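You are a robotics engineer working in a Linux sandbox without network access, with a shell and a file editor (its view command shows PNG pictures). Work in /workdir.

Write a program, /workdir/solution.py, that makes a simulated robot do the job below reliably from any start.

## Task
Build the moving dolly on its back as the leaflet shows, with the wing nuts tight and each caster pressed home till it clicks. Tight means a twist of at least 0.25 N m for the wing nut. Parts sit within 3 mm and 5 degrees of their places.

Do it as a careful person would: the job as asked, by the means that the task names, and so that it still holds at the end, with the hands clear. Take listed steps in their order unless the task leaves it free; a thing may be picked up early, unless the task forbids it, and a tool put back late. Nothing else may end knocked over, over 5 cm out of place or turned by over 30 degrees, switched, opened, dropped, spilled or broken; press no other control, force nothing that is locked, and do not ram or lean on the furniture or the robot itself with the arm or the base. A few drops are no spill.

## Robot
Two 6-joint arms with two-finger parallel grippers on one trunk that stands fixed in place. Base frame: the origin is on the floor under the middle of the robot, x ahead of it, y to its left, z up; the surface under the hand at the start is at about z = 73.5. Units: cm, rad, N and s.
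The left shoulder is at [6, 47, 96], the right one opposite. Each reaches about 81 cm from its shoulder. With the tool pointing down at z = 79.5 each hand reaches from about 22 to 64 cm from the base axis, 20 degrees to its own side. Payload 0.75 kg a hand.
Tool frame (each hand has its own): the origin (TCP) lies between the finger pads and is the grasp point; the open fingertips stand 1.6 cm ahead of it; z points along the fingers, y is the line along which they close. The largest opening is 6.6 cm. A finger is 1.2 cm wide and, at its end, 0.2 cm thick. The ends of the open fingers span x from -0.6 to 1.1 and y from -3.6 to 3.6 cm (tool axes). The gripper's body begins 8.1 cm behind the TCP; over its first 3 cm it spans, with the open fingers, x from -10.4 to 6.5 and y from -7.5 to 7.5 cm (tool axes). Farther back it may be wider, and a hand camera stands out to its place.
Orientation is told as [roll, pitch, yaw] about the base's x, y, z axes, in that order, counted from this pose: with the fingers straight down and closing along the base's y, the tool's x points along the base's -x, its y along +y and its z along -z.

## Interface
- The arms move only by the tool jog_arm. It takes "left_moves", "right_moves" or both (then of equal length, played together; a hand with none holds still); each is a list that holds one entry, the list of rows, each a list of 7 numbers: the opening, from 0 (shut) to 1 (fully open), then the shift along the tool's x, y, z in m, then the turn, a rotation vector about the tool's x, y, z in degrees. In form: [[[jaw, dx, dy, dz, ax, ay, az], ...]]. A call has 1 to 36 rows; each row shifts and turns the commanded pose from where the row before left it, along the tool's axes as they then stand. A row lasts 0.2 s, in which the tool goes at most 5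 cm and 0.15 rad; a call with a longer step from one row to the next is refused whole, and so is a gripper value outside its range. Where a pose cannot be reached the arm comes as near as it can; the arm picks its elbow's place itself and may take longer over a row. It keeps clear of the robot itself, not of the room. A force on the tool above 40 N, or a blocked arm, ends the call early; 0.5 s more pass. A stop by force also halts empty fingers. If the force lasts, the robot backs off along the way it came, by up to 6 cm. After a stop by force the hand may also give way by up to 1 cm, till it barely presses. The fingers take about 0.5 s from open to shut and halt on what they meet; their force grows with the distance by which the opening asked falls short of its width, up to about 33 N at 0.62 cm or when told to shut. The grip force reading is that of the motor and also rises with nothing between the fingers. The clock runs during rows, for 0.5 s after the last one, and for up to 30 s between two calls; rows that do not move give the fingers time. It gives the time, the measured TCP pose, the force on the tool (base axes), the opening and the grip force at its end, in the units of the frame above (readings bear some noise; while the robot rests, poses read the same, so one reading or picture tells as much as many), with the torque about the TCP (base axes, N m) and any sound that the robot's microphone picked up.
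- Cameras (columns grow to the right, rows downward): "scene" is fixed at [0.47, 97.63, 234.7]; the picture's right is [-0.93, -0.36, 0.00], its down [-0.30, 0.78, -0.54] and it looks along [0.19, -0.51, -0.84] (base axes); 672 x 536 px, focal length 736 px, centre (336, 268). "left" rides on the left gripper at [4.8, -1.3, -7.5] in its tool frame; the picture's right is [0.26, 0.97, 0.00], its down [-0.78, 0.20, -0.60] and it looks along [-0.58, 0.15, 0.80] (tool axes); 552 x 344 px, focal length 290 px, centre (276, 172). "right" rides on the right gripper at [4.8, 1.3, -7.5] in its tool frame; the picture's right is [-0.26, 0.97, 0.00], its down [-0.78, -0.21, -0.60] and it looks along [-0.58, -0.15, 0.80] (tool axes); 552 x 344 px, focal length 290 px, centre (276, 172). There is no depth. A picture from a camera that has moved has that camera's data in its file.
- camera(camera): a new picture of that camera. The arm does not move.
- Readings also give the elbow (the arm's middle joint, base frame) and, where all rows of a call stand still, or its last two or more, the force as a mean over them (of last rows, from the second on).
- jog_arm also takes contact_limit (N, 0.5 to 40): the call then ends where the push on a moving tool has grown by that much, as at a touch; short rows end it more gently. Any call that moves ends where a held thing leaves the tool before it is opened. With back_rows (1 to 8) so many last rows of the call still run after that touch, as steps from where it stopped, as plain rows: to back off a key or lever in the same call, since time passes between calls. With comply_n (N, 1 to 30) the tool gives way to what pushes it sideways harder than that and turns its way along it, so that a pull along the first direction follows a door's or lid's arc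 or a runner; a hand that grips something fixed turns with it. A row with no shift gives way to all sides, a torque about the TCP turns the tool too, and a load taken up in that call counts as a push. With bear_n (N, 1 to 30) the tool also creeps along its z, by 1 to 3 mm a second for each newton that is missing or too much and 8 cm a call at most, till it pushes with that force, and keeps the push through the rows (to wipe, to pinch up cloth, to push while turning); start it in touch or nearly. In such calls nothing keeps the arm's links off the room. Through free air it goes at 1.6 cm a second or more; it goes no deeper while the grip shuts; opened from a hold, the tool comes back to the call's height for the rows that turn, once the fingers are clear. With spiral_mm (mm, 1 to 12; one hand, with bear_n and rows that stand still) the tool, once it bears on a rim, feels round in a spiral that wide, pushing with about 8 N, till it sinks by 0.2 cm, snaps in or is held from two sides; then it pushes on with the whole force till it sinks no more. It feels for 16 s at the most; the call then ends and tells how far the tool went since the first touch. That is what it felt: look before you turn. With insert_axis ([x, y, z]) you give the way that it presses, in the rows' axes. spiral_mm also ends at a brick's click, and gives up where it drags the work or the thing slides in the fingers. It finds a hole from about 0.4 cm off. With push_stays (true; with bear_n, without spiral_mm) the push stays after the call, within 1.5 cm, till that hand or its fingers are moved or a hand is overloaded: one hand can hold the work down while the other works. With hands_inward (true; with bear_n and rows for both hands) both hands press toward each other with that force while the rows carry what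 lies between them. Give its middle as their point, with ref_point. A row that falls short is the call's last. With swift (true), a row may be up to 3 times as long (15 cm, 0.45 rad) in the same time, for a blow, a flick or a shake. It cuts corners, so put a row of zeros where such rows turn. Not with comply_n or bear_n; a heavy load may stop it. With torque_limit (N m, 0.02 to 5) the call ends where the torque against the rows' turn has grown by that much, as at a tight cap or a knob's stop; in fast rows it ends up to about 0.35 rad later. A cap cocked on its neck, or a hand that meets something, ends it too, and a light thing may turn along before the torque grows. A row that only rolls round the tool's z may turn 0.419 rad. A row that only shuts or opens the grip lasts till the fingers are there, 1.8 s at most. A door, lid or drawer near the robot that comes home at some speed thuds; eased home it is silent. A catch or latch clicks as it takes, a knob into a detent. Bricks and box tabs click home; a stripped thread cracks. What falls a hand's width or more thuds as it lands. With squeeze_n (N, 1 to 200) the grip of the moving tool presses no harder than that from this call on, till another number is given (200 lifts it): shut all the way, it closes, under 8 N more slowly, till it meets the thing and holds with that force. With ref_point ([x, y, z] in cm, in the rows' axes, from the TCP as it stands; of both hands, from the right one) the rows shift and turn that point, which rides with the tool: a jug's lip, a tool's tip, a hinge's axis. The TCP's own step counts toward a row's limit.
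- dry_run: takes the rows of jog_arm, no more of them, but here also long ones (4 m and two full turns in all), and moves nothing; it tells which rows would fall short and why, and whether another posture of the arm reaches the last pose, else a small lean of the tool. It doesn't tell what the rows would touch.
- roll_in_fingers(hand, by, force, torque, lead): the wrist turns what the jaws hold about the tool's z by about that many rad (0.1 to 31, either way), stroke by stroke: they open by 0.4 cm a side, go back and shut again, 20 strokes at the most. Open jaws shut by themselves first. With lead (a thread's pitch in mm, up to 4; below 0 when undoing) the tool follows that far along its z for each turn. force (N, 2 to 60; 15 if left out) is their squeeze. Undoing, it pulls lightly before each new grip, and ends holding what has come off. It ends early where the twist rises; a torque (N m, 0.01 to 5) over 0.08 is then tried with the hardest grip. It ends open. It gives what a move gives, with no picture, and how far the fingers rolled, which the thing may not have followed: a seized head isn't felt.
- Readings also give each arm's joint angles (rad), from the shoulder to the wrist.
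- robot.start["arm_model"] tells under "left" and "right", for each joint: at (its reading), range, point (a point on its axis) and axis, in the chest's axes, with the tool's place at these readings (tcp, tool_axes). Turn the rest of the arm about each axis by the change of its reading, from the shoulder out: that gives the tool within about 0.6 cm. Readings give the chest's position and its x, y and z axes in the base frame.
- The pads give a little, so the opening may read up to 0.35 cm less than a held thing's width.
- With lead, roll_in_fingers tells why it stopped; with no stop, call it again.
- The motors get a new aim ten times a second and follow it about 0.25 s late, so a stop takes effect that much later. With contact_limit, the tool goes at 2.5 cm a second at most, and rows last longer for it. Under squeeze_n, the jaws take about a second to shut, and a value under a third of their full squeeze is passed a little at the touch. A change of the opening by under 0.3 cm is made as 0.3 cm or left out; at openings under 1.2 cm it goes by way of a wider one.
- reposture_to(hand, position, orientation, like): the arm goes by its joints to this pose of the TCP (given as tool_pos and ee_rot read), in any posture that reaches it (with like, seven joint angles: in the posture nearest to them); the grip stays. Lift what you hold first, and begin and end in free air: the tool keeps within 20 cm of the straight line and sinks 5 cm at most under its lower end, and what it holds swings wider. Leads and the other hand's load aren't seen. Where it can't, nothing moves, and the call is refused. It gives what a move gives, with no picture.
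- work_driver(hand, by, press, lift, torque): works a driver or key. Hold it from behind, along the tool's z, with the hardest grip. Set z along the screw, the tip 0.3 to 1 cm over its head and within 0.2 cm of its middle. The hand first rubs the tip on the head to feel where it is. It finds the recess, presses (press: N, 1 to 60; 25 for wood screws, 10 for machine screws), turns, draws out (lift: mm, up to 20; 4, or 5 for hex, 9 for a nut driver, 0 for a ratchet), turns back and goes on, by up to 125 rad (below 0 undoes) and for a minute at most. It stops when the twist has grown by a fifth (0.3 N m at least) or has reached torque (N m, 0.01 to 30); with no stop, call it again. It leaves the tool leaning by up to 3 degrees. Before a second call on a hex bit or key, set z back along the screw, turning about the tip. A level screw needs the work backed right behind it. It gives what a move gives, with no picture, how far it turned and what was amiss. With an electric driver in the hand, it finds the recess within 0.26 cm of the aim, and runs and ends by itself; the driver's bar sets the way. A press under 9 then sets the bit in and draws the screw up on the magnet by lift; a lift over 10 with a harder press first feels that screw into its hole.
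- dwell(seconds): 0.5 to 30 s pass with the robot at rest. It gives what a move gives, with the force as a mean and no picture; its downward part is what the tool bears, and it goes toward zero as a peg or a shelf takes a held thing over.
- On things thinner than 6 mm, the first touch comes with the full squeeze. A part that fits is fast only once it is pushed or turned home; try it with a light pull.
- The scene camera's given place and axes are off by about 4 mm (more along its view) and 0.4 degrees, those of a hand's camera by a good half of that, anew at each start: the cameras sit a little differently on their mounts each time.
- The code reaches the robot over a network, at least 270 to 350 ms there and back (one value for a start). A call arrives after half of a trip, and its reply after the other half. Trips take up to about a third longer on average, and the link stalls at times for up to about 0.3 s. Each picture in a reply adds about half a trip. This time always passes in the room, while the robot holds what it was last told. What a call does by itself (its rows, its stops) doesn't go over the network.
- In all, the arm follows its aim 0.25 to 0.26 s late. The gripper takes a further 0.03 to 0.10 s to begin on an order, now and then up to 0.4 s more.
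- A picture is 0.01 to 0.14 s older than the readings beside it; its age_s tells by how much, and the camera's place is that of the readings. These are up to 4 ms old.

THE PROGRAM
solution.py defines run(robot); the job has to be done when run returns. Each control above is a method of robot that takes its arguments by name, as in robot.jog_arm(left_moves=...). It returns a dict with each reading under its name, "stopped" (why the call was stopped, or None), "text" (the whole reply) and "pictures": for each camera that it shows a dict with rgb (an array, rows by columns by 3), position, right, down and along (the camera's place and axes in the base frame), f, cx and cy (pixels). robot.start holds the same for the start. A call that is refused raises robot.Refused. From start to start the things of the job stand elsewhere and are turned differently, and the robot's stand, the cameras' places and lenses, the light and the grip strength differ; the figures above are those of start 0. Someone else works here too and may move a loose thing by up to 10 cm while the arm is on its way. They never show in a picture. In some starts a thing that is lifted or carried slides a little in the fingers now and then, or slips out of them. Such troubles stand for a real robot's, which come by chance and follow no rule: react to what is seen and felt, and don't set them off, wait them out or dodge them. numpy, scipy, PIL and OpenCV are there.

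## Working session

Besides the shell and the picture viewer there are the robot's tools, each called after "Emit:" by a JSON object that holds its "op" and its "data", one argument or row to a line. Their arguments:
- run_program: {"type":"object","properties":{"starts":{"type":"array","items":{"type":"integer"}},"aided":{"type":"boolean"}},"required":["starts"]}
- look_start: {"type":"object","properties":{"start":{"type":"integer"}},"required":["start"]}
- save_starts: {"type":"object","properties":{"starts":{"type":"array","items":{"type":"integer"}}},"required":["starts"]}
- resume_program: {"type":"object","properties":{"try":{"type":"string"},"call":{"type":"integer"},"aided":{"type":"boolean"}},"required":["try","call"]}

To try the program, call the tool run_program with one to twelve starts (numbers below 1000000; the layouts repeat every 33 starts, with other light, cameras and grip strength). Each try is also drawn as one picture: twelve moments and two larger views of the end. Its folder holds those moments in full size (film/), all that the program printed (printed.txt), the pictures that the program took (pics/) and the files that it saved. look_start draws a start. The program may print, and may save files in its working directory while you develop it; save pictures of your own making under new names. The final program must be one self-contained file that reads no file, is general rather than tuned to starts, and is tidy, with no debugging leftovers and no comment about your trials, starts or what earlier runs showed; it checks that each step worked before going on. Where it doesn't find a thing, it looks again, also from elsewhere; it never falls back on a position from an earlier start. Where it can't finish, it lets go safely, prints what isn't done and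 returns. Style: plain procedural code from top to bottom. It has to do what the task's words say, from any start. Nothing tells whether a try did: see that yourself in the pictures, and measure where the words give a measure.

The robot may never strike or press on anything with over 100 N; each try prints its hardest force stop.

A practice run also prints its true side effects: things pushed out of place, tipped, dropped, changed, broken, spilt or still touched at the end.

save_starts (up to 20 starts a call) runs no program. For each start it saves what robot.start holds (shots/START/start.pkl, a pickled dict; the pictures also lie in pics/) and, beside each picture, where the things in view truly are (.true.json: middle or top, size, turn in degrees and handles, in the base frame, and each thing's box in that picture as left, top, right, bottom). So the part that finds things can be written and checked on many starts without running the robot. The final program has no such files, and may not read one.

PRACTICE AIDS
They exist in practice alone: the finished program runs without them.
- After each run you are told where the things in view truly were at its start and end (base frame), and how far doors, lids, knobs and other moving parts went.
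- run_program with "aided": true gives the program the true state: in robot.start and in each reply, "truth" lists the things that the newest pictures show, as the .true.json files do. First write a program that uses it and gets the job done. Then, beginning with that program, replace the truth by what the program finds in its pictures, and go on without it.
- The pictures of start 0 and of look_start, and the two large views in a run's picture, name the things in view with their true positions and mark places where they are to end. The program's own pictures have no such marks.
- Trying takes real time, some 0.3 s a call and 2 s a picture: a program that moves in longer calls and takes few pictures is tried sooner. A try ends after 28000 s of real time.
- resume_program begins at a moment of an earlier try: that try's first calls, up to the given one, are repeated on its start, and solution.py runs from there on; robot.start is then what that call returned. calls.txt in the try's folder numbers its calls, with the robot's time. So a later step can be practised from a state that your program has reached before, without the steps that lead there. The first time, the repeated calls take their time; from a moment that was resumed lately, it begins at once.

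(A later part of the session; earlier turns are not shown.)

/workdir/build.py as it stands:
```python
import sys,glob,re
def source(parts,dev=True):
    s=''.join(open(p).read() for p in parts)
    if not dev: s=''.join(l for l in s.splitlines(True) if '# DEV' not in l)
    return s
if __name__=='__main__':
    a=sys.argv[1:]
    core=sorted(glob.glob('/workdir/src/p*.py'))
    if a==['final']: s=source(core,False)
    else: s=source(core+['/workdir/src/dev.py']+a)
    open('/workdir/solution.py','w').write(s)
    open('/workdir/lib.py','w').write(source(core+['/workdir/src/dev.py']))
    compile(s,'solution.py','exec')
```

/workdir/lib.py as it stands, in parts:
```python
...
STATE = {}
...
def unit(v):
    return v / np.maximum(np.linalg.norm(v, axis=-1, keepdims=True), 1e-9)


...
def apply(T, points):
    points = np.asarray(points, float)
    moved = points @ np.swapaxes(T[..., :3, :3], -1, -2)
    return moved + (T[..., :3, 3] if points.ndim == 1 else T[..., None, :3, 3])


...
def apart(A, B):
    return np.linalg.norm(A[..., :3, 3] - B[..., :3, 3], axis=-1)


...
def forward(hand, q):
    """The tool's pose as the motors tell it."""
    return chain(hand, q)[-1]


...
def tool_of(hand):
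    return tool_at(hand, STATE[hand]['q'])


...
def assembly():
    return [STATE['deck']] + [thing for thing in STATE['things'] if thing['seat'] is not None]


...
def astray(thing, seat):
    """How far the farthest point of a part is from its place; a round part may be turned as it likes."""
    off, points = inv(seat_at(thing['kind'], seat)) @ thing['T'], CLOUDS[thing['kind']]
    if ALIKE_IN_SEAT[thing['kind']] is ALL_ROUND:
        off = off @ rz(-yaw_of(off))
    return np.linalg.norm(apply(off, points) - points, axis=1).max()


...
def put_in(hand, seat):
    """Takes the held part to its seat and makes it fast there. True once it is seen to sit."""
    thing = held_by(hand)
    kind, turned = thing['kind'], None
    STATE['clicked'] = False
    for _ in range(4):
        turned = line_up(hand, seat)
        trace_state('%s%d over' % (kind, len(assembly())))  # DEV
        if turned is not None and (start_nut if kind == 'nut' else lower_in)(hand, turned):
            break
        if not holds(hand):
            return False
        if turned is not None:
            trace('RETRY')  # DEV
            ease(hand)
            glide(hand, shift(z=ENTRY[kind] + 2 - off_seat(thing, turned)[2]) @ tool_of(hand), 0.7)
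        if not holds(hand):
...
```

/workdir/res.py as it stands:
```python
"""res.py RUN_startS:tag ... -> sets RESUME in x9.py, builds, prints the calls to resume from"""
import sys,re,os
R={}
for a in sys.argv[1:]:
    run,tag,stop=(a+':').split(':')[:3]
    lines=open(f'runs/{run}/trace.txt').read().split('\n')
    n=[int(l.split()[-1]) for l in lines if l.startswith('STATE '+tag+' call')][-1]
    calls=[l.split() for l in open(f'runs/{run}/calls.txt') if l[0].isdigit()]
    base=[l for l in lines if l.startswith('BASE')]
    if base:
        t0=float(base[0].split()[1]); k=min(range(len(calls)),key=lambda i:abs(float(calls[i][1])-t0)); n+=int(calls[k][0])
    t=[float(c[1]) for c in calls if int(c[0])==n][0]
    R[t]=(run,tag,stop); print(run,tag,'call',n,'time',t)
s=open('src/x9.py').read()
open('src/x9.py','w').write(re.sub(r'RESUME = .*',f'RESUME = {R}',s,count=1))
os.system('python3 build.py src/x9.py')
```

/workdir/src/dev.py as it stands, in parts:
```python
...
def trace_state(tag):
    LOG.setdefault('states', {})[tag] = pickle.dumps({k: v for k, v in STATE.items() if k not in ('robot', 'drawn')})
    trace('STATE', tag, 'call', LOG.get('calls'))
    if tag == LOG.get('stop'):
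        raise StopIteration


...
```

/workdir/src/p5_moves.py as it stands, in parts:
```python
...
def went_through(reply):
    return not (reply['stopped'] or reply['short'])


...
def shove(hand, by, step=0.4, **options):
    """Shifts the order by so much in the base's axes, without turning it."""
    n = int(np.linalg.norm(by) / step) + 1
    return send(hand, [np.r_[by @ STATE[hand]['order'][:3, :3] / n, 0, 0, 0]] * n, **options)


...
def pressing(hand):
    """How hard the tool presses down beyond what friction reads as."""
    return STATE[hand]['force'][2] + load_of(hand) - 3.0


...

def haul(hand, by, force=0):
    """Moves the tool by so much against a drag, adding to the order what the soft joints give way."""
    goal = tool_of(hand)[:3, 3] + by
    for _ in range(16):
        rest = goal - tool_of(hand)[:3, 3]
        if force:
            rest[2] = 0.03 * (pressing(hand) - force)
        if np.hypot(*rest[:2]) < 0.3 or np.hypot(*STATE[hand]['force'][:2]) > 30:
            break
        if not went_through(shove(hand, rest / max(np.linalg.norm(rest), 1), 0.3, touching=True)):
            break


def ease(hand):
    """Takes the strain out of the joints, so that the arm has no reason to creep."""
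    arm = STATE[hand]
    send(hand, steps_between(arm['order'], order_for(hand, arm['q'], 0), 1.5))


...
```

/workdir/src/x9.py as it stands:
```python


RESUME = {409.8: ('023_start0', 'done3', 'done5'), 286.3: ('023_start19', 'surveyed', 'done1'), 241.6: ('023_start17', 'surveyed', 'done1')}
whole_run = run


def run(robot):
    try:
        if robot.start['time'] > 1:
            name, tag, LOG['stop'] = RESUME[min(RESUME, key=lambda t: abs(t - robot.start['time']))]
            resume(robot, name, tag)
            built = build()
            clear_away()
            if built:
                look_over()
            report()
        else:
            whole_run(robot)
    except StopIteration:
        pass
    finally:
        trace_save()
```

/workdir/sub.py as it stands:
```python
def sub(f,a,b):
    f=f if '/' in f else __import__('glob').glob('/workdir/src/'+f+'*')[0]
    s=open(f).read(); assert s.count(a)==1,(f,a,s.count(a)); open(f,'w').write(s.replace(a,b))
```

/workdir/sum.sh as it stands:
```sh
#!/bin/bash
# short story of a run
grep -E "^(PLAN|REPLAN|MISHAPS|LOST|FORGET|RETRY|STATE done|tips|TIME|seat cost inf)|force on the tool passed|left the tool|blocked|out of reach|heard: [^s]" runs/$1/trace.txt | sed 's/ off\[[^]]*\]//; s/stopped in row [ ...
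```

```bash
cd /workdir; grep -E "^(STATE|lower|started|pull|nudged|RETRY|MISH)" runs/024_start0/trace.txt | awk '/over/{p=1} /done/{p=0} p' | head -40 | cut -c1-110; echo; n=$(grep -n "^tips" runs/025_start19/trace.txt | head -1 | cut -d: -f1); sed -n "$((n)),\$p" runs/025_start19/trace.txt | grep -v "^view\|^travel\|^refit\|^nudged" | cut -c1-110; echo; ./sum.sh 026_start17
```

```text
STATE nut4 over call 16
nudged [0.01 0.06 0.03]
lower [-0.0, 0.059, 0.527, -0.008, 0.009, 0.008] 3.2
started [0.046, 0.079, 0.51, -0.045, 0.032, 2.557] 2.4
pull 0.0 [-0.94 -1.31]
pull 0.01 [-1.27 -1.61]
STATE nut4 in call 22
nudged [-0.22 -0.16 -0.4 ]
nudged [ 0.04 -0.02  0.07]
nudged [0.18 0.05 0.23]
nudged [-0.12 -0.07 -0.16]
nudged [-0.04 -0.01 -0.1 ]
nudged [-0.06  0.07  0.02]
nudged [ 0.04 -0.04  0.07]
nudged [ 0.11 -0.    0.1 ]
STATE nut5 over call 112
nudged [-0.01  0.01  0.02]
lower [0.011, -0.012, 0.517, 0.007, -0.007, 0.006] 2.5
lower [0.001, -0.014, 0.507, 0.007, -0.007, 0.006] 6.3
started [0.091, -0.107, 0.483, 0.022, -0.049, 2.55] 6.9
pull 0.01 [-1.39 -1.16]
pull 0.03 [-1.51 -1.43]
STATE nut5 in call 119
nudged [0.01 0.01 0.04]
nudged [ 0.03 -0.01  0.1 ]
nudged [-0.14  0.17  0.01]
nudged [-0.13  0.13  0.  ]

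tips left 1.8042265096389833 11.999999999999966
   l340 [51.64 11.94 81.82] off[-0.16 0.02 0.05] w6.60/0 F[-11 8 0] Mz0.05 [0.9 -1.1] 
deck moved [-0.017, 0.014, -0.001, 0.0, 0.0, 0.0]
   l342 [51.71 11.88 81.80] off[0.02 -0.02 0.00] w0.00/25 F[-1 2 2] Mz-0.06 [0.9 0.5] 
   l344 [51.59 11.23 78.62] off[-0.18 0.10 -0.01] w0.00/26 F[-9 6 1] Mz-0.08 [0.8 -1.0] 
   l345 [51.67 10.99 77.50] off[0.01 -0.00 0.02] w0.00/26 F[-8 6 2] Mz-0.07 [1.0 -0.6] 
   l347 [51.27 11.09 77.11] off[0.53 0.12 0.29] w0.00/25 F[13 -9 1] Mz-0.04 [0.6 1.6] 
   l349 [50.83 11.43 77.23] off[1.13 0.34 0.52] w0.00/25 F[18 -11 -1] Mz0.02 [-0.2 1.6] 
   l350 [50.17 11.79 77.40] off[1.38 0.78 0.33] w0.00/26 F[18 -9 -2] Mz0.04 [-0.3 1.6] 
   l352 [49.53 12.03 77.60] off[1.66 1.26 0.27] w0.00/26 F[18 -7 -1] Mz0.03 [-0.1 1.7] 
   l354 [49.25 12.09 77.59] off[2.36 1.64 0.51] w0.00/25 F[20 -8 -2] Mz0.03 [-0.4 1.7] 
   l356 [48.68 12.10 77.65] off[2.59 2.16 0.28] w0.00/26 F[19 -4 0] Mz0.05 [0.3 1.8] 
   l357 [48.41 11.97 77.67] off[3.07 2.66 0.25] w0.00/26 F[17 -2 2] Mz0.06 [0.7 1.8] 
   l359 [48.29 11.92 77.69] off[3.65 3.29 0.26] w0.00/26 F[20 -1 2] Mz0.03 [0.8 1.9] 
   l361 [48.27 11.92 77.68] off[4.30 3.98 0.29] w0.00/25 F[18 2 5] Mz0.10 [1.2 2.0] 
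   l363 [47.83 11.39 77.74] off[4.49 4.16 0.30] w0.00/26 F[20 3 8] Mz0.21 [1.5 2.5] 
   l364 [47.90 11.33 77.91] off[0.08 -0.07 0.02] w0.00/26 F[2 -1 -0] Mz0.02 [0.2 0.5] 
   l366 [47.84 12.34 82.32] off[0.05 -0.11 0.06] w0.00/26 F[10 -7 -2] Mz0.05 [-0.7 1.2] 
   l368 [47.80 12.47 82.37] off[-0.03 -0.05 0.01] w6.59/0 F[6 -3 -4] Mz0.04 [-1.0 0.2] 
   l370 [45.85 15.32 93.62] off[0.07 -0.03 -0.04] w6.59/0 F[9 -6 -0] Mz-0.01 [-0.8 1.1] 
deck moved [0.198, -0.12, 0.021, 0.0, 0.0, -0.0]
STATE done1 call 48
TIME cpu 5 jog 64 camera 6

PLAN spine [18.63 1.34 74.32] left cost inf width 3.0 lean 0
tips right 2.796021699903693 11.999999999999966
 r276 [26.45 -0.10 76.16] w0.00/23 F[-1 -2 0] Mz0.02 [0.4 -0.2] the arm was blocked (hand on something outside)
tips left 1.2213314767236592 24.000000000000007
MISHAPS 2
PLAN spine [19.97 1.05 74.35] left cost inf width 3.0 lean 1
tips left 0.4147954354232263 11.999999999999966
MISHAPS 4
PLAN spine [23.03 0.92 74.4 ] right cost 5.7 width 3.0 roll 0.13 lean 1
RETRY
done1 call 101
TIME cpu 7 jog 144 camera 10
```

```bash
cd /workdir; grep -v "^view\|^travel\|^refit\|^nudged" runs/026_start17/trace.txt | head -110 | cut -c1-105
```

```text
BASE 241.6
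PLAN spine [18.63  1.34 74.32] left cost inf width 3.0 roll 0.00 lean 0 None
tips right 2.796021699903693 11.999999999999966
   r250 [23.77 -0.24 80.31] off[0.13 0.10 0.11] w6.60/0 F[1 2 2] Mz0.03 [0.8 1.0] 
deck moved [-0.08, -0.058, 0.001, -0.0, 0.0, 0.006]
   r252 [23.80 -0.26 80.24] off[0.01 0.01 0.01] w0.00/22 F[1 2 2] Mz0.07 [0.9 1.0] 
   r254 [23.01 -0.38 76.95] off[0.08 0.01 0.04] w0.00/23 F[-0 2 2] Mz0.07 [0.9 1.0] 
   r255 [22.74 -0.33 75.99] off[0.02 -0.00 0.06] w0.00/22 F[0 2 3] Mz0.05 [1.1 1.1] 
   r257 [22.74 -0.42 75.65] off[-0.62 0.11 -0.07] w0.00/22 F[-6 -11 4] Mz-0.01 [1.2 -1.0] 
   r258 [22.73 -0.36 75.66] off[-1.56 0.24 -0.13] w0.00/22 F[-10 -14 6] Mz-0.14 [1.4 -1.0] 
   r260 [22.85 -0.18 75.69] off[-2.44 0.42 -0.17] w0.00/23 F[-14 -15 8] Mz-0.20 [1.5 -1.0] 
   r262 [23.34 0.19 75.85] off[-2.94 0.83 -0.12] w0.00/22 F[-14 -13 6] Mz-0.16 [1.4 -1.1] 
   r264 [23.81 0.36 76.01] off[-3.44 1.17 0.01] w0.00/22 F[-16 -12 7] Mz-0.13 [1.4 -1.0] 
   r265 [24.29 0.37 76.06] off[-3.92 1.44 0.07] w0.00/22 F[-15 -9 6] Mz-0.03 [1.3 -0.5] 
   r267 [25.08 0.34 76.11] off[-4.07 1.71 0.15] w0.00/23 F[-15 -7 6] Mz-0.06 [1.3 -0.2] 
   r269 [25.33 0.30 76.11] off[-4.72 2.09 0.22] w0.00/23 F[-18 -10 10] Mz-0.07 [1.7 1.0] 
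   r270 [26.23 0.10 76.10] off[-4.72 2.30 0.24] w0.00/23 F[-16 -3 6] Mz-0.03 [1.3 0.3] 
   r272 [26.25 0.09 76.09] off[-5.27 2.59 0.26] w0.00/23 F[-13 6 11] Mz-0.01 [1.8 1.9] 
   r273 [26.25 0.07 76.09] off[-5.70 3.04 0.30] w0.00/23 F[-12 11 11] Mz0.11 [1.7 2.1] 
   r275 [26.24 0.04 76.09] off[-6.14 3.45 0.30] w0.00/22 F[-12 11 10] Mz0.13 [1.7 2.1] 
   r276 [26.45 -0.10 76.16] off[-6.35 3.75 0.44] w0.00/23 F[-1 -2 0] Mz0.02 [0.4 -0.2] stopped in row 3 (
   r277 [26.42 -0.11 76.17] off[0.00 0.00 0.00] w0.00/22 F[-2 -4 -1] Mz-0.04 [0.2 -0.7] 
   r279 [27.34 -0.04 80.26] off[-0.31 0.03 -0.34] w0.00/23 F[0 -0 -4] Mz-0.07 [-0.7 -1.0] 
   r281 [27.42 0.05 80.51] off[0.01 0.01 -0.00] w6.57/0 F[1 2 -3] Mz-0.03 [-0.6 -0.4] 
   r284 [40.66 -5.49 97.77] off[-0.00 0.02 -0.36] w6.57/0 F[1 1 -4] Mz0.03 [-0.9 -1.1] 
deck moved [-0.09, 0.611, 0.036, -0.001, 0.001, -0.016]
tips left 1.2213314767236592 24.000000000000007
   r291 [27.03 -52.18 100.19] off[0.11 -0.12 0.16] w6.57/0 F[5 -1 1] Mz-0.02 [-1.0 1.1] 
   l297 [21.73 1.46 80.96] off[-0.07 0.24 -0.07] w6.60/0 F[-4 7 2] Mz-0.01 [1.0 -0.9] 
moved [ 0.08 -0.02  0.06  0.01  0.   -0.  ]
   l299 [21.87 1.40 80.98] off[0.00 -0.01 -0.00] w0.00/23 F[-3 6 1] Mz0.04 [1.0 -0.7] 
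   l301 [20.58 1.29 78.21] off[0.06 -0.14 0.18] w0.00/23 F[1 -1 2] Mz-0.05 [0.9 0.9] 
   l302 [20.14 1.42 76.93] off[0.09 -0.06 0.08] w0.00/23 F[1 -1 3] Mz-0.09 [1.0 1.0] 
   l304 [20.12 1.44 76.84] off[0.05 -0.30 1.00] w0.00/23 F[-3 9 16] Mz0.09 [2.2 1.9] 
   l305 [20.29 1.17 76.81] off[-0.64 -0.42 0.89] w0.00/23 F[-5 9 17] Mz0.11 [2.2 1.8] 
   l307 [20.93 0.99 76.81] off[-1.00 -0.65 0.87] w0.00/23 F[-6 5 15] Mz0.13 [2.1 2.0] 
   l309 [22.23 1.05 76.81] off[-0.70 -0.70 0.86] w0.00/22 F[-5 4 14] Mz-0.02 [2.0 1.8] 
   l310 [24.03 2.10 75.92] off[-0.01 0.02 0.04] w0.00/23 F[-2 3 2] Mz0.04 [0.8 -0.3] 
   l312 [24.64 1.58 75.44] off[0.00 0.00 0.00] w0.00/23 F[-4 7 2] Mz0.07 [1.0 -0.7] 
   l313 [24.86 1.46 75.21] off[-0.06 -0.04 0.04] w0.00/23 F[-6 9 5] Mz0.09 [1.2 -0.4] 
   l314 [24.86 1.45 75.21] off[0.00 0.00 0.00] w0.00/23 F[-1 2 0] Mz0.04 [0.5 -0.1] 
   l316 [26.68 1.44 79.32] off[-0.11 0.03 -0.05] w0.00/22 F[0 -0 -5] Mz0.07 [-1.1 -1.2] 
   l318 [26.88 1.34 79.73] off[0.03 -0.04 -0.04] w6.60/0 F[3 -4 -3] Mz0.00 [-0.7 -0.1] 
   l320 [26.84 1.48 90.82] off[0.08 0.12 -0.52] w6.60/0 F[0 -2 -5] Mz0.02 [-1.1 -1.1] 
moved [-0.38  3.05 -0.06  0.   -0.    0.01]
MISHAPS 2
PLAN spine [19.97  1.05 74.35] left cost inf width 3.0 roll 0.00 lean 1 None
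tips left 0.4147954354232263 11.999999999999966
   l328 [21.38 0.93 81.85] off[0.02 -0.06 0.18] w6.60/0 F[1 -1 3] Mz-0.05 [1.0 1.1] 
moved [-0.1  -0.09  0.34  0.01  0.   -0.  ]
   l330 [21.34 0.93 81.74] off[0.02 -0.02 0.02] w0.00/24 F[0 0 2] Mz0.04 [1.0 1.0] 
   l332 [21.03 0.94 78.92] off[0.16 -0.01 0.16] w0.00/23 F[-0 -1 2] Mz-0.03 [1.0 1.0] 
   l333 [20.48 0.84 77.39] off[0.07 -0.18 0.13] w0.00/23 F[-0 1 3] Mz-0.08 [1.0 0.6] 
   l335 [20.49 0.83 77.52] off[-0.14 -0.13 -0.03] w0.00/23 F[-3 6 0] Mz0.02 [0.7 -1.0] 
   l336 [20.50 0.98 76.98] off[0.04 -0.18 0.54] w0.00/23 F[-1 1 9] Mz-0.01 [1.5 1.5] 
   l338 [20.63 0.88 76.99] off[-0.68 -0.55 0.77] w0.00/23 F[-5 7 11] Mz0.07 [1.8 1.5] 
   l339 [21.95 0.85 76.95] off[-0.40 -0.43 0.69] w0.00/23 F[-5 6 10] Mz0.02 [1.7 1.4] 
   l341 [22.87 0.80 76.96] off[-0.50 -0.48 0.68] w0.00/23 F[-5 4 9] Mz0.02 [1.7 1.5] 
   l343 [23.67 0.83 76.96] off[-0.68 -0.62 0.80] w0.00/23 F[-5 5 12] Mz0.05 [1.9 1.7] 
   l344 [23.68 0.83 76.96] off[-1.06 -0.69 0.68] w0.00/23 F[-6 5 11] Mz0.06 [1.8 1.6] 
   l345 [24.14 0.90 77.00] off[-0.95 -0.75 0.73] w0.00/23 F[-6 5 11] Mz0.02 [1.8 1.5] 
   l347 [24.16 0.94 76.99] off[0.00 0.00 0.00] w0.00/23 F[-0 2 -1] Mz0.05 [0.1 -0.5] 
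   l348 [25.11 0.92 81.38] off[-0.01 -0.00 -0.01] w0.00/23 F[1 -1 -5] Mz0.10 [-1.0 -1.1] 
   l350 [25.21 0.90 81.47] off[0.00 0.00 -0.00] w6.57/0 F[0 -2 -4] Mz0.06 [-1.0 -1.0] 
   l352 [27.99 1.00 91.08] off[-0.06 0.12 -0.37] w6.57/0 F[1 -2 -4] Mz-0.01 [-1.0 -1.0] 
moved [-0.03  0.2  -0.29  0.   -0.   -0.04]
MISHAPS 4
PLAN spine [23.03  0.92 74.4 ] right cost 5.7 width 3.0 roll 0.13 lean 1 None
   l360 [26.86 51.96 100.14] off[0.01 -0.09 0.00] w6.57/0 F[6 0 2] Mz-0.04 [-0.9 1.2] 
   r365 [23.88 -1.46 80.50] off[0.15 -0.07 0.17] w6.57/0 F[-4 -7 3] Mz0.04 [1.1 -0.9] 
moved [ 0.02 -0.01  0.03  0.   -0.   -0.  ]
   r368 [23.76 -1.14 78.51] off[0.33 0.18 0.28] w4.38/0 F[-1 0 2] Mz-0.01 [0.9 0.6] 
moved [ 0.02 -0.04  0.03  0.   -0.    0.  ]
   r370 [23.25 -1.26 77.24] off[0.02 0.00 0.08] w4.38/0 F[1 -0 3] Mz0.07 [1.0 0.9] 
   r372 [22.99 -1.29 75.85] off[-0.05 -0.15 -0.07] w4.38/0 F[-2 -7 3] Mz0.08 [1.1 -0.8] 
   r373 [23.08 -1.05 75.92] off[-0.13 0.05 -0.00] w4.38/0 F[-3 -9 1] Mz-0.01 [0.9 -1.1] 
   r374 [23.08 -1.08 75.93] off[-0.08 0.07 -0.00] w4.38/0 F[-2 -4 1] Mz-0.02 [0.7 -0.3] 
   r375 [23.10 -1.08 75.94] off[-0.01 0.01 -0.00] w3.03/30 F[-2 -4 -0] Mz-0.03 [0.4 -0.8] 
   r377 [23.16 -1.18 80.33] off[-0.02 -0.07 -0.17] w3.00/30 F[0 1 -6] Mz-0.05 [-0.7 -1.0] 
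slid 1 [-0.07, -0.07, 0.1, -0.0, -0.01, -0.0]
seat cost 0.3
   r380 [40.22 -2.81 82.04] off[0.01 -0.04 0.06] w3.00/30 F[-8 -9 -1] Mz-0.04 [1.0 -0.7] 
slid 1 [-0.19, 0.01, 0.11, -0.02, 0.01, -0.0]
deck moved [0.086, -0.211, -0.048, -0.0, 0.0, 0.006]
   r383 [39.94 -2.41 80.50] off[0.04 -0.05 0.02] w3.00/30 F[-6 -7 0] Mz0.02 [1.0 -0.1] 
slid 1 [-0.02, -0.0, 0.01, 0.01, 0.0, 0.0]
deck moved [-0.015, 0.03, -0.016, 0.0, 0.0, 0.001]
   r385 [39.88 -2.45 79.91] off[0.05 0.05 0.24] w3.00/30 F[2 3 0] Mz-0.02 [0.8 1.1] 
   r386 [39.89 -2.41 79.58] off[0.00 0.04 0.10] w3.00/30 F[-2 -2 1] Mz0.02 [1.1 0.8] 
   r387 [39.87 -2.46 79.30] off[-0.04 0.03 -0.00] w3.00/30 F[2 2 2] Mz0.00 [1.0 1.2] 
STATE spine1 over call 78
   r389 [39.87 -2.43 78.96] off[-0.02 0.04 0.30] w3.00/29 F[-4 -4 5] Mz-0.01 [1.3 1.3] 
lower [0.045, 0.029, 1.16, 0.003, -0.006, 0.005] 3.8
   r390 [39.94 -2.39 78.83] off[0.05 0.08 0.52] w2.97/28 F[-1 -0 7] Mz0.02 [1.4 1.5] 
lower [0.093, -0.046, 1.038, 0.0, -0.01, 0.004] 5.4
   r400 [39.80 -2.82 77.40] off[-0.03 -0.04 -0.55] w2.94/28 F[4 6 2] Mz-0.04 [1.1 1.4] the right tool wen
lower [-0.328, 0.07, -0.378, -0.005, -0.014, -0.001] 1.1
slid 1 [0.09, -0.05, -0.08, -0.0, -0.04, -0.0]
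deck moved [-0.037, -0.022, -0.009, -0.0, 0.0, 0.0]
down [-0.278, 0.065, -0.347, -0.008, 0.03, 0.004] 0.98
RETRY
   r402 [39.81 -2.82 77.45] off[0.00 0.00 0.00] w2.94/28 F[-1 -2 -5] Mz-0.04 [-0.4 -1.0] 
   r404 [39.96 -2.67 81.34] off[-0.01 -0.01 -0.02] w2.94/28 F[0 2 -7] Mz0.02 [-1.0 -1.1] 
seat cost 0.3
   r406 [39.80 -2.56 82.03] off[-0.07 -0.02 0.07] w2.94/27 F[9 13 -3] Mz0.01 [-0.6 1.1] 
slid 1 [0.03, 0.13, -0.03, 0.0, 0.01, 0.01]
deck moved [0.093, 0.008, -0.07, -0.0, -0.0, -0.001]
   r408 [39.88 -2.68 80.57] off[0.08 0.11 0.35] w2.94/27 F[-1 0 2] Mz-0.03 [1.1 1.1] 
slid 1 [0.0, 0.01, -0.0, 0.0, -0.0, 0.0]
deck moved [-0.025, 0.031, -0.026, 0.0, 0.0, -0.0]
```

```bash
cd /workdir; cat > /tmp/e.py <<'E'
import sys; sys.path.insert(0,'/workdir')
from sub import sub
s=open('/workdir/src/p5_moves.py').read()
a=s.index('def haul'); b=s.index('def ease')
s=s[:a]+'''def haul(hand, by, force=0):
    """Moves the tool by so much along the table against a drag, adding to the order what the soft joints give way."""
    arm, way, goal = STATE[hand], unit(by), tool_of(hand)[:3, 3] + by
    for _ in range(16):
        rest = (goal - tool_of(hand)[:3, 3]) @ way
        if rest < 0.45 or apart(arm['order'], forward(hand, arm['q'])) > 5.5 or np.hypot(*arm['force'][:2]) > 30:
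            break
        lift = 0.03 * (pressing(hand) - force) if force else 0
        if not went_through(shove(hand, way * min(rest, 1) + [0, 0, lift], 0.3, touching=True)):
            break


'''+s[b:]
open('/workdir/src/p5_moves.py','w').write(s)
sub('p8','''    return np.linalg.norm(apply(off, points) - points, axis=1).max()''','''    return np.linalg.norm(np.maximum(apply(off, points) - points, [-np.inf, -np.inf, 0]), axis=1).max()''')
sub('p8','''"""How far the farthest point of a part is from its place; a round part may be turned as it likes."""''','''"""How far the farthest point of a part is beside or above its place; a round part may be turned as it likes."""''')
sub('p9','''        trace_state('%s%d over' % (kind, len(assembly())))  # DEV
''','')
E
python3 /tmp/e.py; python3 res.py
```

```text
(no output)
```

Emit:
{"op": "run_program", "data": {
  "starts": [33,52,40,65],
  "aided": true
}}

```text
start 33: the program ran to its end; ended at 1446 s after 504 calls; force stops 0; side effects: none; picture: runs/027_start33/film.png
truly, at the start (base frame, cm): dolly deck middle [41.8, -0.2, 76.1], turned -87.0 degrees; dolly spine middle [22.9, 0.3, 74.3], turned -89.0 degrees; dolly rail middle [39.1, 25.0, 75.7], turned -90.0 degrees; dolly rail middle [45.4, 42.1, 75.7], turned -168.0 degrees; bumper ring middle [35.6, -51.7, 74.2], turned 115.0 degrees; bumper ring middle [48.4, -54.8, 74.2], turned 92.0 degrees; bumper ring middle [62.6, -37.2, 74.2], turned -143.0 degrees; wing nut middle [30.9, -29.2, 74.7], turned 99.0 degrees; stem caster middle [40.3, -34.2, 75.1], turned 1.0 degrees; stem caster middle [38.8, -42.0, 78.6], turned 90.0 degrees; wing nut middle [44.0, -24.7, 74.7], turned 53.0 degrees; stem caster middle [32.7, -56.0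, 75.4], turned 57.0 degrees; wing nut middle [50.5, -24.4, 74.7], turned -166.0 degrees; stem caster middle [44.4, -29.8, 75.2], turned 138.0 degrees; caster stand middle [42.5, -43.0, 75.2], turned -90.0 degrees; leaflet middle [73.3, -3.4, 86.8], turned -98.0 degrees
truly, at the end (base frame, cm): dolly deck middle [41.8, -0.2, 76.1], turned -87.0 degrees; dolly spine middle [41.9, -0.3, 76.1], turned 93.0 degrees; dolly rail middle [40.0, 28.6, 75.7], turned 77.0 degrees; dolly rail middle [42.8, -16.8, 77.5], turned 93.0 degrees; bumper ring middle [24.1, -34.7, 74.2], turned -90.0 degrees; bumper ring middle [35.6, -51.7, 74.2], turned 115.0 degrees; bumper ring middle [48.4, -54.8, 74.2], turned 92.0 degrees; bumper ring middle [62.6, -37.2, 74.2], turned -143.0 degrees; wing nut middle [30.9, -29.2, 74.7], turned 99.0 degrees; stem caster middle [40.3, -34.2, 75.1], turned 1.0 degrees; stem caster middle [38.8, -42.0, 78.6], turned 90.0 degrees; wing nut middle [44.0, -24.7, 74.7], turned 53.0 degrees; stem caster middle [32.7, -56.0, 75.4], turned 57.0 degrees; wing nut middle [50.5, -24.4, 74.7], turned -166.0 degrees; stem caster middle [44.4, -29.8, 75.2], turned 138.0 degrees; caster stand middle [42.5, -43.0, 75.2], turned -90.0 degrees
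Not done: 1 of the 2 rails not mounted; 4 of the 4 wing nuts not mounted; 4 of the 4 bumper rings not mounted; 4 of the 4 casters not mounted

start 52: the program ran to its end; ended at 597 s after 229 calls; force stops 0; side effects: none; picture: runs/027_start52/film.png
truly, at the start (base frame, cm): dolly deck middle [48.6, 10.6, 76.1], turned -94.0 degrees; dolly spine middle [27.3, 6.0, 74.3], turned -92.0 degrees; dolly rail middle [48.8, 35.9, 75.7], turned -87.0 degrees; dolly rail middle [47.1, 53.6, 75.7], turned 25.0 degrees; bumper ring middle [34.6, -24.2, 74.2], turned -90.0 degrees; bumper ring middle [42.9, -24.5, 74.2], turned -85.0 degrees; bumper ring middle [44.4, -16.1, 74.2], turned 76.0 degrees; bumper ring middle [54.2, -15.2, 74.2], turned 116.0 degrees; wing nut middle [34.8, -17.1, 74.7], turned -164.0 degrees; stem caster middle [36.4, -32.0, 78.6], turned 90.0 degrees; wing nut middle [42.9, -41.0, 74.7], turned 164.0 degrees; stem caster middle [51.9, -23.4, 75.1], turned -107.0 degrees; wing nut middle [32.6, -40.6, 74.7], turned 8.0 degrees; stem caster middle [69.2, -24.8, 75.1], turned -138.0 degrees; wing nut middle [61.2, -16.8, 74.7], turned 86.0 degrees; stem caster middle [73.3, -34.6, 75.1], turned 8.0 degrees
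truly, at the end (base frame, cm): dolly deck middle [44.7, 12.0, 76.1], turned -92.0 degrees; dolly spine middle [44.6, 12.1, 76.1], turned 88.0 degrees; dolly rail middle [45.2, 28.7, 77.5], turned -92.0 degrees; dolly rail middle [44.1, -4.6, 77.5], turned -92.0 degrees; bumper ring middle [56.5, -50.0, 74.2], turned -97.0 degrees; bumper ring middle [42.9, -24.5, 74.2], turned -85.0 degrees; bumper ring middle [44.4, -16.1, 74.2], turned 76.0 degrees; bumper ring middle [50.9, -56.0, 74.2], turned -38.0 degrees; wing nut middle [34.8, -17.1, 74.7], turned -164.0 degrees; stem caster middle [36.4, -32.0, 78.6], turned 90.0 degrees; wing nut middle [42.9, -41.0, 74.7], turned 164.0 degrees; stem caster middle [51.9, -23.4, 75.1], turned -107.0 degrees; wing nut middle [32.6, -40.6, 74.7], turned 8.0 degrees; stem caster middle [69.2, -24.8, 75.1], turned -138.0 degrees; wing nut middle [61.2, -16.8, 74.7], turned 86.0 degrees; stem caster middle [73.3, -34.6, 75.1], turned 8.0 degrees
Not done: 4 of the 4 wing nuts not mounted; 4 of the 4 bumper rings not mounted; 4 of the 4 casters not mounted

start 40: the program ran to its end; ended at 1224 s after 557 calls; force stops 1, the hardest at 40 N; side effects: none; picture: runs/027_start40/film.png
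truly, at the start (base frame, cm): dolly deck middle [39.8, 0.9, 76.1], turned -92.0 degrees; dolly rail middle [37.0, 25.0, 75.7], turned -90.0 degrees; dolly rail middle [44.6, 44.7, 75.7], turned -126.0 degrees; bumper ring middle [26.4, -25.4, 74.2], turned -100.0 degrees; bumper ring middle [27.5, -34.0, 74.2], turned -78.0 degrees; bumper ring middle [49.3, -33.4, 74.2], turned 107.0 degrees; bumper ring middle [70.8, -30.2, 74.2], turned 96.0 degrees; wing nut middle [41.2, -24.2, 74.7], turned -84.0 degrees; stem caster middle [40.4, -49.8, 75.1], turned 98.0 degrees; wing nut middle [59.0, -37.4, 74.7], turned -86.0 degrees; stem caster middle [29.1, -55.4, 75.1], turned -11.0 degrees; wing nut middle [63.0, -21.4, 74.7], turned 170.0 degrees; stem caster middle [42.5, -41.4, 78.6], turned 90.0 degrees; wing nut middle [46.7, -25.4, 74.7], turned -66.0 degrees; stem caster middle [47.7, -51.0, 75.2], turned -96.0 degrees; caster stand middle [38.8, -42.4, 75.2], turned -90.0 degrees
truly, at the end (base frame, cm): dolly deck middle [43.4, -0.8, 76.1], turned -82.0 degrees; dolly spine middle [43.3, -0.7, 76.1], turned 97.0 degrees; dolly rail middle [41.3, 15.7, 77.5], turned -82.0 degrees; dolly rail middle [45.6, -17.2, 77.5], turned -83.0 degrees; bumper ring middle [26.4, -25.4, 74.2], turned -100.0 degrees; bumper ring middle [27.5, -34.0, 74.2], turned -78.0 degrees; bumper ring middle [49.3, -33.4, 74.2], turned 107.0 degrees; bumper ring middle [70.8, -30.2, 74.2], turned 96.0 degrees; wing nut middle [41.2, -24.2, 74.7], turned -84.0 degrees; stem caster middle [40.4, -49.8, 75.1], turned 98.0 degrees; wing nut middle [49.7, -16.7, 79.3], turned 123.0 degrees; stem caster middle [29.1, -55.4, 75.1], turned -11.0 degrees; wing nut middle [63.0, -21.4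, 74.7], turned 170.0 degrees; stem caster middle [42.5, -41.4, 78.6], turned 90.0 degrees; stem caster middle [47.7, -51.0, 75.2], turned -96.0 degrees; caster stand middle [38.8, -42.4, 75.2], turned -90.0 degrees
Not done: 3 of the 4 wing nuts not mounted; 4 of the 4 bumper rings not mounted; 4 of the 4 casters not mounted

start 65: the program ran to its end; ended at 1394 s after 551 calls; force stops 4, the hardest at 40 N; side effects: none; picture: runs/027_start65/film.png
truly, at the start (base frame, cm): dolly deck middle [48.9, 8.1, 76.1], turned -90.0 degrees; dolly spine middle [29.6, 11.8, 74.3], turned -100.0 degrees; dolly rail middle [57.0, 35.4, 75.7], turned 91.0 degrees; dolly rail middle [48.7, 54.7, 75.7], turned 128.0 degrees; bumper ring middle [59.1, -41.8, 74.2], turned 3.0 degrees; bumper ring middle [35.9, -25.1, 74.2], turned -94.0 degrees; bumper ring middle [45.8, -23.1, 74.2], turned -145.0 degrees; bumper ring middle [67.8, -23.3, 74.2], turned 76.0 degrees; wing nut middle [30.9, -38.7, 74.7], turned 122.0 degrees; stem caster middle [43.4, -44.8, 75.1], turned -75.0 degrees; wing nut middle [57.1, -18.0, 74.7], turned -8.0 degrees; stem caster middle [45.1, -32.2, 78.6], turned 89.0 degrees; stem caster middle [51.7, -35.9, 78.6], turned 110.0 degrees; wing nut middle [60.8, -25.2, 74.7], turned 81.0 degrees; stem caster middle [65.4, -34.5, 75.2], turned 131.0 degrees; caster stand middle [48.8, -33.2, 75.2], turned -91.0 degrees
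truly, at the end (base frame, cm): dolly deck middle [43.0, 50.4, 76.1], turned -36.0 degrees; dolly spine middle [43.0, 50.4, 76.1], turned 144.0 degrees; dolly rail middle [29.5, 60.1, 77.5], turned 144.0 degrees; dolly rail middle [56.5, 40.7, 77.5], turned 144.0 degrees; bumper ring middle [59.1, -41.8, 74.2], turned 3.0 degrees; bumper ring middle [35.9, -25.1, 74.2], turned -94.0 degrees; bumper ring middle [45.8, -23.1, 74.2], turned -145.0 degrees; bumper ring middle [67.8, -23.3, 74.2], turned 76.0 degrees; wing nut middle [30.9, -38.7, 74.7], turned 122.0 degrees; stem caster middle [43.4, -44.8, 75.1], turned -75.0 degrees; wing nut middle [54.0, 37.2, 79.9], turned -95.0 degrees; wing nut middle [58.9, 44.0, 79.3], turned -177.0 degrees; stem caster middle [65.4, -34.5, 75.2], turned 131.0 degrees; caster stand middle [48.8, -33.2, 75.2], turned -91.0 degrees
Not done: 3 of the 4 wing nuts not mounted; 4 of the 4 bumper rings not mounted; 4 of the 4 casters not mounted
```

```bash
cd /workdir; for s in 33 52 40 65; do echo "== $s"; ./sum.sh 027_start$s | head -48; done
```

```text
== 33
FORGET stand [40.41 24.6 73.5 ]
FORGET caster [ 36.93 -38.09 75.45]
PLAN spine [22.36 0.51 74.31] left cost 7.8 width 3.0 roll 0.13 lean 0
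done1 call 115
PLAN rail [38.6 25.47 73.52] left cost 6.5 width 4.6 lean 0 [32.98 -0.39 75.3 ]
 l396 [36.52 18.93 87.98] w0.00/25 F[0 0 0] Mz0.03 [1.0 1.1] the held thing left the tool
LOST rail
PLAN rail [39.34 28.78 75. ] left cost 6.5 width 4.6 lean 4 [32.98 -0.39 75.3 ]
MISHAPS 1
PLAN rail [45.01 42.82 73.44] left cost 7.0 width 4.6 lean 0 [32.98 -0.39 75.3 ]
MISHAPS 1
PLAN rail [33.16 -0.45 75.48] right cost 1.3 width 4.6 lean 0
done2 call 202
PLAN rail [39.63 28.94 74.87] left cost 0.8 width 4.6 lean 1
MISHAPS 1
MISHAPS 3
MISHAPS 5
MISHAPS 7
MISHAPS 9
PLAN rail [38.61 29.89 75.17] left cost 2.2 width 4.6 lean 4
MISHAPS 10
MISHAPS 12
TIME cpu 452 jog 791 camera 144
== 52
PLAN spine [27.45 5.97 74.21] left cost 1.3 width 3.0 lean 0
tips left 1.5536184569859532 11.999999999999966
tips left 1.3070759793536026 0.0
done1 call 136
PLAN rail [47.27 53.64 73.48] left cost 6.1 width 4.6 lean 32
done2 call 161
PLAN rail [49.04 35.83 73.46] left cost 0.8 width 4.6 lean 0
done3 call 187
PLAN ring [ 35.01 -24.41 74.19] right cost 0.9 width 5.6 lean 0 [ 57. -50. 74.2]
MISHAPS 1
PLAN ring [ 54.52 -15.26 74.18] right cost 1.3 width 5.6 lean 10 [ 51.5 -56. 74.2]
MISHAPS 2
PLAN nut [ 34.95 -17.24 73.5 ] left cost inf width 1.7 lean 0
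MISHAPS 4
PLAN nut [ 43.33 -41.11 73.52] left cost inf width 1.7 lean 0
MISHAPS 6
PLAN nut [ 32.93 -40.64 73.51] left cost inf width 1.7 lean 0
MISHAPS 8
PLAN nut [ 61.48 -16.85 73.51] left cost inf width 1.7 lean 0
MISHAPS 10
PLAN nut [ 35.03 -17.01 73.51] left cost inf width 1.7 lean 0
MISHAPS 12
TIME cpu 176 jog 360 camera 55
== 40
PLAN spine [18.53 6.62 74.32] left cost inf width 3.0 lean 0
tips left 1.1297360500300626 24.000000000000007
MISHAPS 2
PLAN spine [19.92 6.34 74.37] left cost inf width 3.0 lean 0
tips left 0.4800965979895545 11.999999999999966
MISHAPS 4
PLAN rail [36.92 24.93 73.43] left cost 1.7 width 4.6 lean 10 [40.5 28. 73.5]
MISHAPS 5
PLAN spine [23.65 6.02 74.37] left cost 6.8 width 3.0 roll 0.13 lean 0
done1 call 158
PLAN rail [40.57 27.9 73.55] left cost 6.0 width 4.6 lean 0 [31.29 0.99 75.28]
FORGET rail [40.57 27.9 73.5 ]
MISHAPS 1
PLAN rail [44.61 44.68 73.48] left cost 6.5 width 4.6 lean 0 [31.29 0.99 75.28]
MISHAPS 1
PLAN rail [31.27 0.97 75.44] right cost 1.0 width 4.6 lean 10
done2 call 202
PLAN rail [36.26 32.94 73.48] left cost 1.0 width 4.6 lean 0
 l494 [40.19 22.56 84.10] w0.00/23 F[0 0 0] Mz0.03 [1.0 1.1] the held thing left the tool
LOST rail
MISHAPS 1
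PLAN rail [38.6 27.57 73.5 ] left cost 1.4 width 4.6 lean 0
done3 call 242
PLAN nut [ 58.98 -37.47 73.51] right cost 0.7 width 1.7 lean 0
done4 call 332
PLAN nut [ 46.71 -25.55 73.51] right cost 0.8 width 1.7 lean 0
MISHAPS 1
PLAN nut [ 34.96 -15.79 78.76] right cost 1.3 width 1.7 lean 0
 r981 [35.00 -15.74 84.70] w0.00/26 F[-2 -2 0] Mz0.02 [0.6 -0.1] the held thing left the tool
LOST nut
MISHAPS 2
PLAN nut [ 34.48 -15.96 78.65] right cost 2.1 width 1.7 lean 8
 r1008 [34.19 -16.11 84.92] w0.00/25 F[-1 -1 0] Mz0.06 [0.6 0.0] the held thing left the tool
LOST nut
MISHAPS 3
PLAN nut [ 33.63 -16. 78.11] right cost 3.6 width 1.7 lean 0
 r1041 [38.12 -12.39 91.90] w0.00/26 F[-2 -2 -2] Mz-0.09 [0.4 -0.6] heard: thud | the held thing left the tool
LOST nut
MISHAPS 4
PLAN nut [ 38.55 -16.36 78.74] right cost 0.8 width 1.7 lean 0
 r1061 [38.58 -16.00 85.08] w0.00/26 F[-0 -1 -0] Mz-0.02 [0.4 0.1] the held thing left the tool
LOST nut
MISHAPS 6
PLAN nut [ 38.13 -16.21 78.15] right cost 3.0 width 1.7 lean 0
 r1108 [42.56 -14.60 89.47] w0.00/26 F[-0 -0 2] Mz0.02 [0.8 0.6] heard: thud | the force on the tool passed its limit at 40 N
LOST nut
MISHAPS 7
PLAN nut [ 41.85 -16.68 78.79] right cost 1.6 width 1.7 lean 0
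== 65
FORGET nut [ 59.1 -26.32 74.77]
PLAN spine [29.16 11.72 74.21] left cost 1.5 width 3.0 lean 10
tips left 3.3188286931910476 11.999999999999966
done1 call 121
PLAN rail [48.57 54.79 73.45] left cost 6.5 width 4.6 lean 10 [37.1 -2.26 75.31]
PLAN rail [36.97 -2.24 75.33] right cost 0.8 width 4.6 lean 0
done2 call 169
PLAN rail [56.64 35.12 73.44] left cost 0.7 width 4.6 lean 0
done3 call 195
PLAN nut [ 29.62 -17.47 73.51] right cost 3.5 width 1.7 lean 0
done4 call 281
PLAN nut [ 56.69 -18.18 73.51] right cost 1.9 width 1.7 lean 0
MISHAPS 1
PLAN nut [42.06 -7.42 78.09] right cost 1.2 width 1.7 lean 0
LOST nut
MISHAPS 2
PLAN nut [41.71 -7.88 78.43] right cost 0.7 width 1.7 lean 1
 r905 [42.29 -2.03 85.09] w1.50/33 F[0 4 -9] Mz0.05 [-1.4 -1.4] the arm was blocked
 r916 [42.72 -2.18 84.85] w1.50/33 F[1 2 -8] Mz-0.01 [-1.3 -1.4] the arm was blocked
 r931 [42.22 -1.68 83.96] w1.30/33 F[1 4 -10] Mz0.03 [-1.4 -1.5] the arm was blocked
LOST nut
MISHAPS 3
PLAN nut [42.59 -1.86 78.64] right cost 3.9 width 1.7 lean 2
 r1004 [41.58 -2.17 81.68] w1.50/34 F[-2 -2 -9] Mz-0.08 [-1.4 -1.8] the force on the tool passed its limit at 40 N 
 r1011 [40.95 -2.35 81.25] w1.50/33 F[-1 -1 -7] Mz0.06 [-1.3 -1.6] the force on the tool passed its limit at 40 N 
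 r1033 [42.02 6.72 90.80] w0.00/26 F[-7 -12 -2] Mz0.08 [0.8 -0.2] heard: thud | the held thing left the tool
LOST nut
MISHAPS 4
PLAN rail [47.68 4.4 75.31] left cost 3.7 width 4.6 roll -0.13 lean 20 [46. 46. 73.5]
 l1088 [44.86 5.29 79.15] w4.58/31 F[-5 4 9] Mz0.04 [1.6 1.5] the force on the tool passed its limit at 40 N 
MISHAPS 5
PLAN nut [52.34 7.18 75.3 ] left cost 10.5 width 1.7 lean 10 [29.5 -8. 73.51]
FORGET nut [52.34 7.18 75.31]
MISHAPS 6
PLAN nut [50.14 6.57 76.02] left cost 8.0 width 1.7 lean 15 [29.5 -8. 73.51]
FORGET nut [50.14 6.57 76.02]
MISHAPS 7
PLAN rail [45.44 5.16 75.26] left cost 1.4 width 4.6 lean 10 [57. 46. 73.5]
FORGET nut [51.65 -0.99 76.93]
 l1190 [44.28 5.67 79.91] w4.58/33 F[-0 -1 -7] Mz-0.06 [-1.0 -1.2] the force on the tool passed its limit at 40 N 
 l1196 [51.33 27.77 79.40] w5.10/33 F[-1 8 -2] Mz-0.48 [0.8 0.1] the arm was blocked
MISHAPS 8
PLAN nut [ 60.4 -25.54 73.5 ] right cost 2.8 width 1.7 lean 0
MISHAPS 9
PLAN nut [ 45.86 -13.85 73.49] right cost 2.4 width 1.7 lean 0
MISHAPS 10
PLAN nut [ 51.5 -26.11 73.48] right cost 2.4 width 1.7 lean 0
MISHAPS 11
```

```bash
cd /workdir; n=$(grep -n "^LOST rail" runs/027_start33/trace.txt | head -1 | cut -d: -f1); sed -n "$((n-12)),$((n+60))p" runs/027_start33/trace.txt | grep -v "rejected nut" | cut -c1-140; cat mont.py
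```

```text
   l387 [38.90 24.99 77.17] off[0.15 -0.22 0.14] w6.00/0 F[1 -1 3] Mz0.05 [1.0 1.0] 
nudged [ 0.12 -0.19  0.06]
   l388 [38.81 25.03 77.11] off[0.02 -0.14 0.04] w6.00/0 F[1 -2 1] Mz0.04 [0.6 0.9] 
nudged [ 0.03 -0.15  0.  ]
   l389 [38.78 25.26 77.10] off[0.00 0.00 0.00] w6.00/0 F[-1 0 -0] Mz0.04 [0.5 -0.1] 
nudged [-0.    0.08  0.  ]
   l390 [38.80 25.30 77.10] off[0.00 -0.00 -0.00] w4.56/33 F[2 -2 0] Mz0.07 [0.3 0.8] 
   l392 [38.86 25.36 81.52] off[-0.02 0.02 -0.10] w4.56/33 F[1 -1 -8] Mz-0.05 [-0.9 -0.9] 
view 55 grip rail 0.94/127
slid 1 [-0.03, 0.0, 0.05, 0.01, -0.0, 0.0]
travel left 84 0.25 0.67 17
   l396 [36.52 18.93 87.98] off[3.68 19.36 6.42] w0.00/25 F[0 0 0] Mz0.03 [1.0 1.1] stopped in row 6 (left hand): the held thing left the to
LOST rail
   l397 [36.52 18.93 87.97] off[0.00 0.00 0.00] w1.00/0 F[-1 -0 0] Mz-0.01 [0.5 0.3] 
   l399 [36.64 18.91 92.67] off[0.00 0.00 -0.00] w1.00/0 F[2 -1 -4] Mz-0.01 [-1.0 -0.9] 
travel left 0 0 2.0 3
   l400 [31.52 19.75 90.59] off[0.13 0.04 -0.01] w6.58/0 F[6 -5 -2] Mz0.04 [-1.0 1.1] 
refit rail [44.94 42.75 73.47] by 0.38 share 0.32 match 0.92 seen 62 doubt 0.17 lean 0
refit leaflet [64.05 -1.76 73.52] by 0.73 share 0.26 match 0.99 seen 24 doubt 0.42 lean 0
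view 56 take_in 
propped
rejected rail [33.31 29.75 77.12] score 0.88 match 0.83 seen 116 doubt 0.09 lean 21
travel left 0 0 2.0 7
   l408 [28.04 28.55 94.83] off[-0.05 -0.06 -0.01] w6.58/0 F[3 -4 1] Mz0.00 [-0.6 1.0] 
refit rail [44.9  42.87 73.43] by 0.15 share 0.52 match 0.95 seen 157 doubt 0.11 lean 0
refit leaflet [64.25 -0.95 73.51] by 0.61 share 0.36 match 0.91 seen 36 doubt 0.69 lean 0
view 57 take_in 
propped
rejected rail [40.23 28.77 73.5 ] score 0.98 match 0.61 seen 91 doubt 0.10 lean 0
travel left 0 0 2.0 15
   l413 [38.86 18.08 100.06] off[0.05 -0.06 0.01] w6.58/0 F[-6 7 -2] Mz-0.01 [1.1 -0.6] 
view 58 take_in 
travel left 0 0 2.0 7
   l417 [44.17 27.01 95.13] off[0.14 0.02 0.16] w6.58/0 F[8 -4 0] Mz-0.02 [-0.9 1.0] 
view 59 take_in 
rejected caster [17.89 18.39 75.55] score 0.54 match 0.44 seen 90 doubt 0.30 lean 91
travel left 0 0 2.0 5
   l421 [47.32 33.78 96.50] off[-0.13 0.04 -0.11] w6.58/0 F[-7 1 -2] Mz0.00 [0.9 -1.0] 
view 60 take_in 
travel left 0 0 2.0 9
   l426 [56.15 50.81 94.79] off[0.05 0.08 0.32] w6.58/0 F[-10 -2 -1] Mz0.02 [1.1 -0.6] 
refit rail [44.71 42.92 73.41] by 0.21 share 0.68 match 0.82 seen 195 doubt 0.08 lean 0
refit leaflet [63.24 -1.73 73.53] by 0.73 share 0.38 match 0.81 seen 22 doubt 0.51 lean 0
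view 61 take_in 
rejected rail [42.52 28.71 73.5 ] score 0.70 match 0.30 seen 195 doubt 0.17 lean 0
travel left 0 0 2.0 13
   l431 [46.18 15.28 99.56] off[-0.09 -0.34 0.15] w6.58/0 F[10 -8 2] Mz0.03 [-0.9 0.7] 
view 62 take_in 
travel left 0 0 2.0 18
   l437 [39.37 58.21 89.29] off[0.09 0.04 -0.00] w6.58/0 F[7 3 -2] Mz-0.07 [-1.0 1.0] 
refit rail [44.59 42.91 73.37] by 0.18 share 1.00 match 0.94 seen 291 doubt 0.05 lean 0
view 63 take_in 
propped
rejected rail [39.14 29.   73.45] score 0.96 match 0.49 seen 298 doubt 0.14 lean 0
propped
rejected rail [38.43 26.83 73.45] score 0.80 match 0.39 seen 299 doubt 0.14 lean 0
rejected caster [45.7  32.77 75.58] score 0.50 match 0.42 seen 131 doubt 0.33 lean 92
rejected caster [34.12 31.98 75.5 ] score 0.47 match 0.38 seen 151 doubt 0.25 lean 92
travel left 0 0 2.0 11
   l445 [52.07 41.99 94.49] off[-0.06 0.10 -0.01] w6.58/0 F[-8 1 -1] Mz0.01 [1.0 -1.0] 
view 64 take_in 
rejected caster [76.34 10.05 75.49] score 0.58 match 0.30 seen 24 doubt 0.69 lean 94
import sys,glob
from PIL import Image, ImageDraw
def mont(files,out,cols=3,scale=1.0,crop=None):
    ims=[Image.open(f).convert('RGB') for f in files]
    if crop: ims=[i.crop(crop) for i in ims]
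    ims=[i.resize((int(i.width*scale),int(i.height*scale)),Image.LANCZOS) for i in ims]
    w=max(i.width for i in ims);h=max(i.height for i in ims)
    W=Image.new('RGB',(w*cols,h*((len(ims)+cols-1)//cols)))
    for k,i in enumerate(ims):
        ImageDraw.Draw(i).text((3,3),files[k].split('/')[-1],fill=(255,255,0))
        W.paste(i,((k%cols)*w,(k//cols)*h))
    W.save(out)
if __name__=='__main__':
    mont(sys.argv[4:],sys.argv[1],int(sys.argv[2]),float(sys.argv[3]))
```

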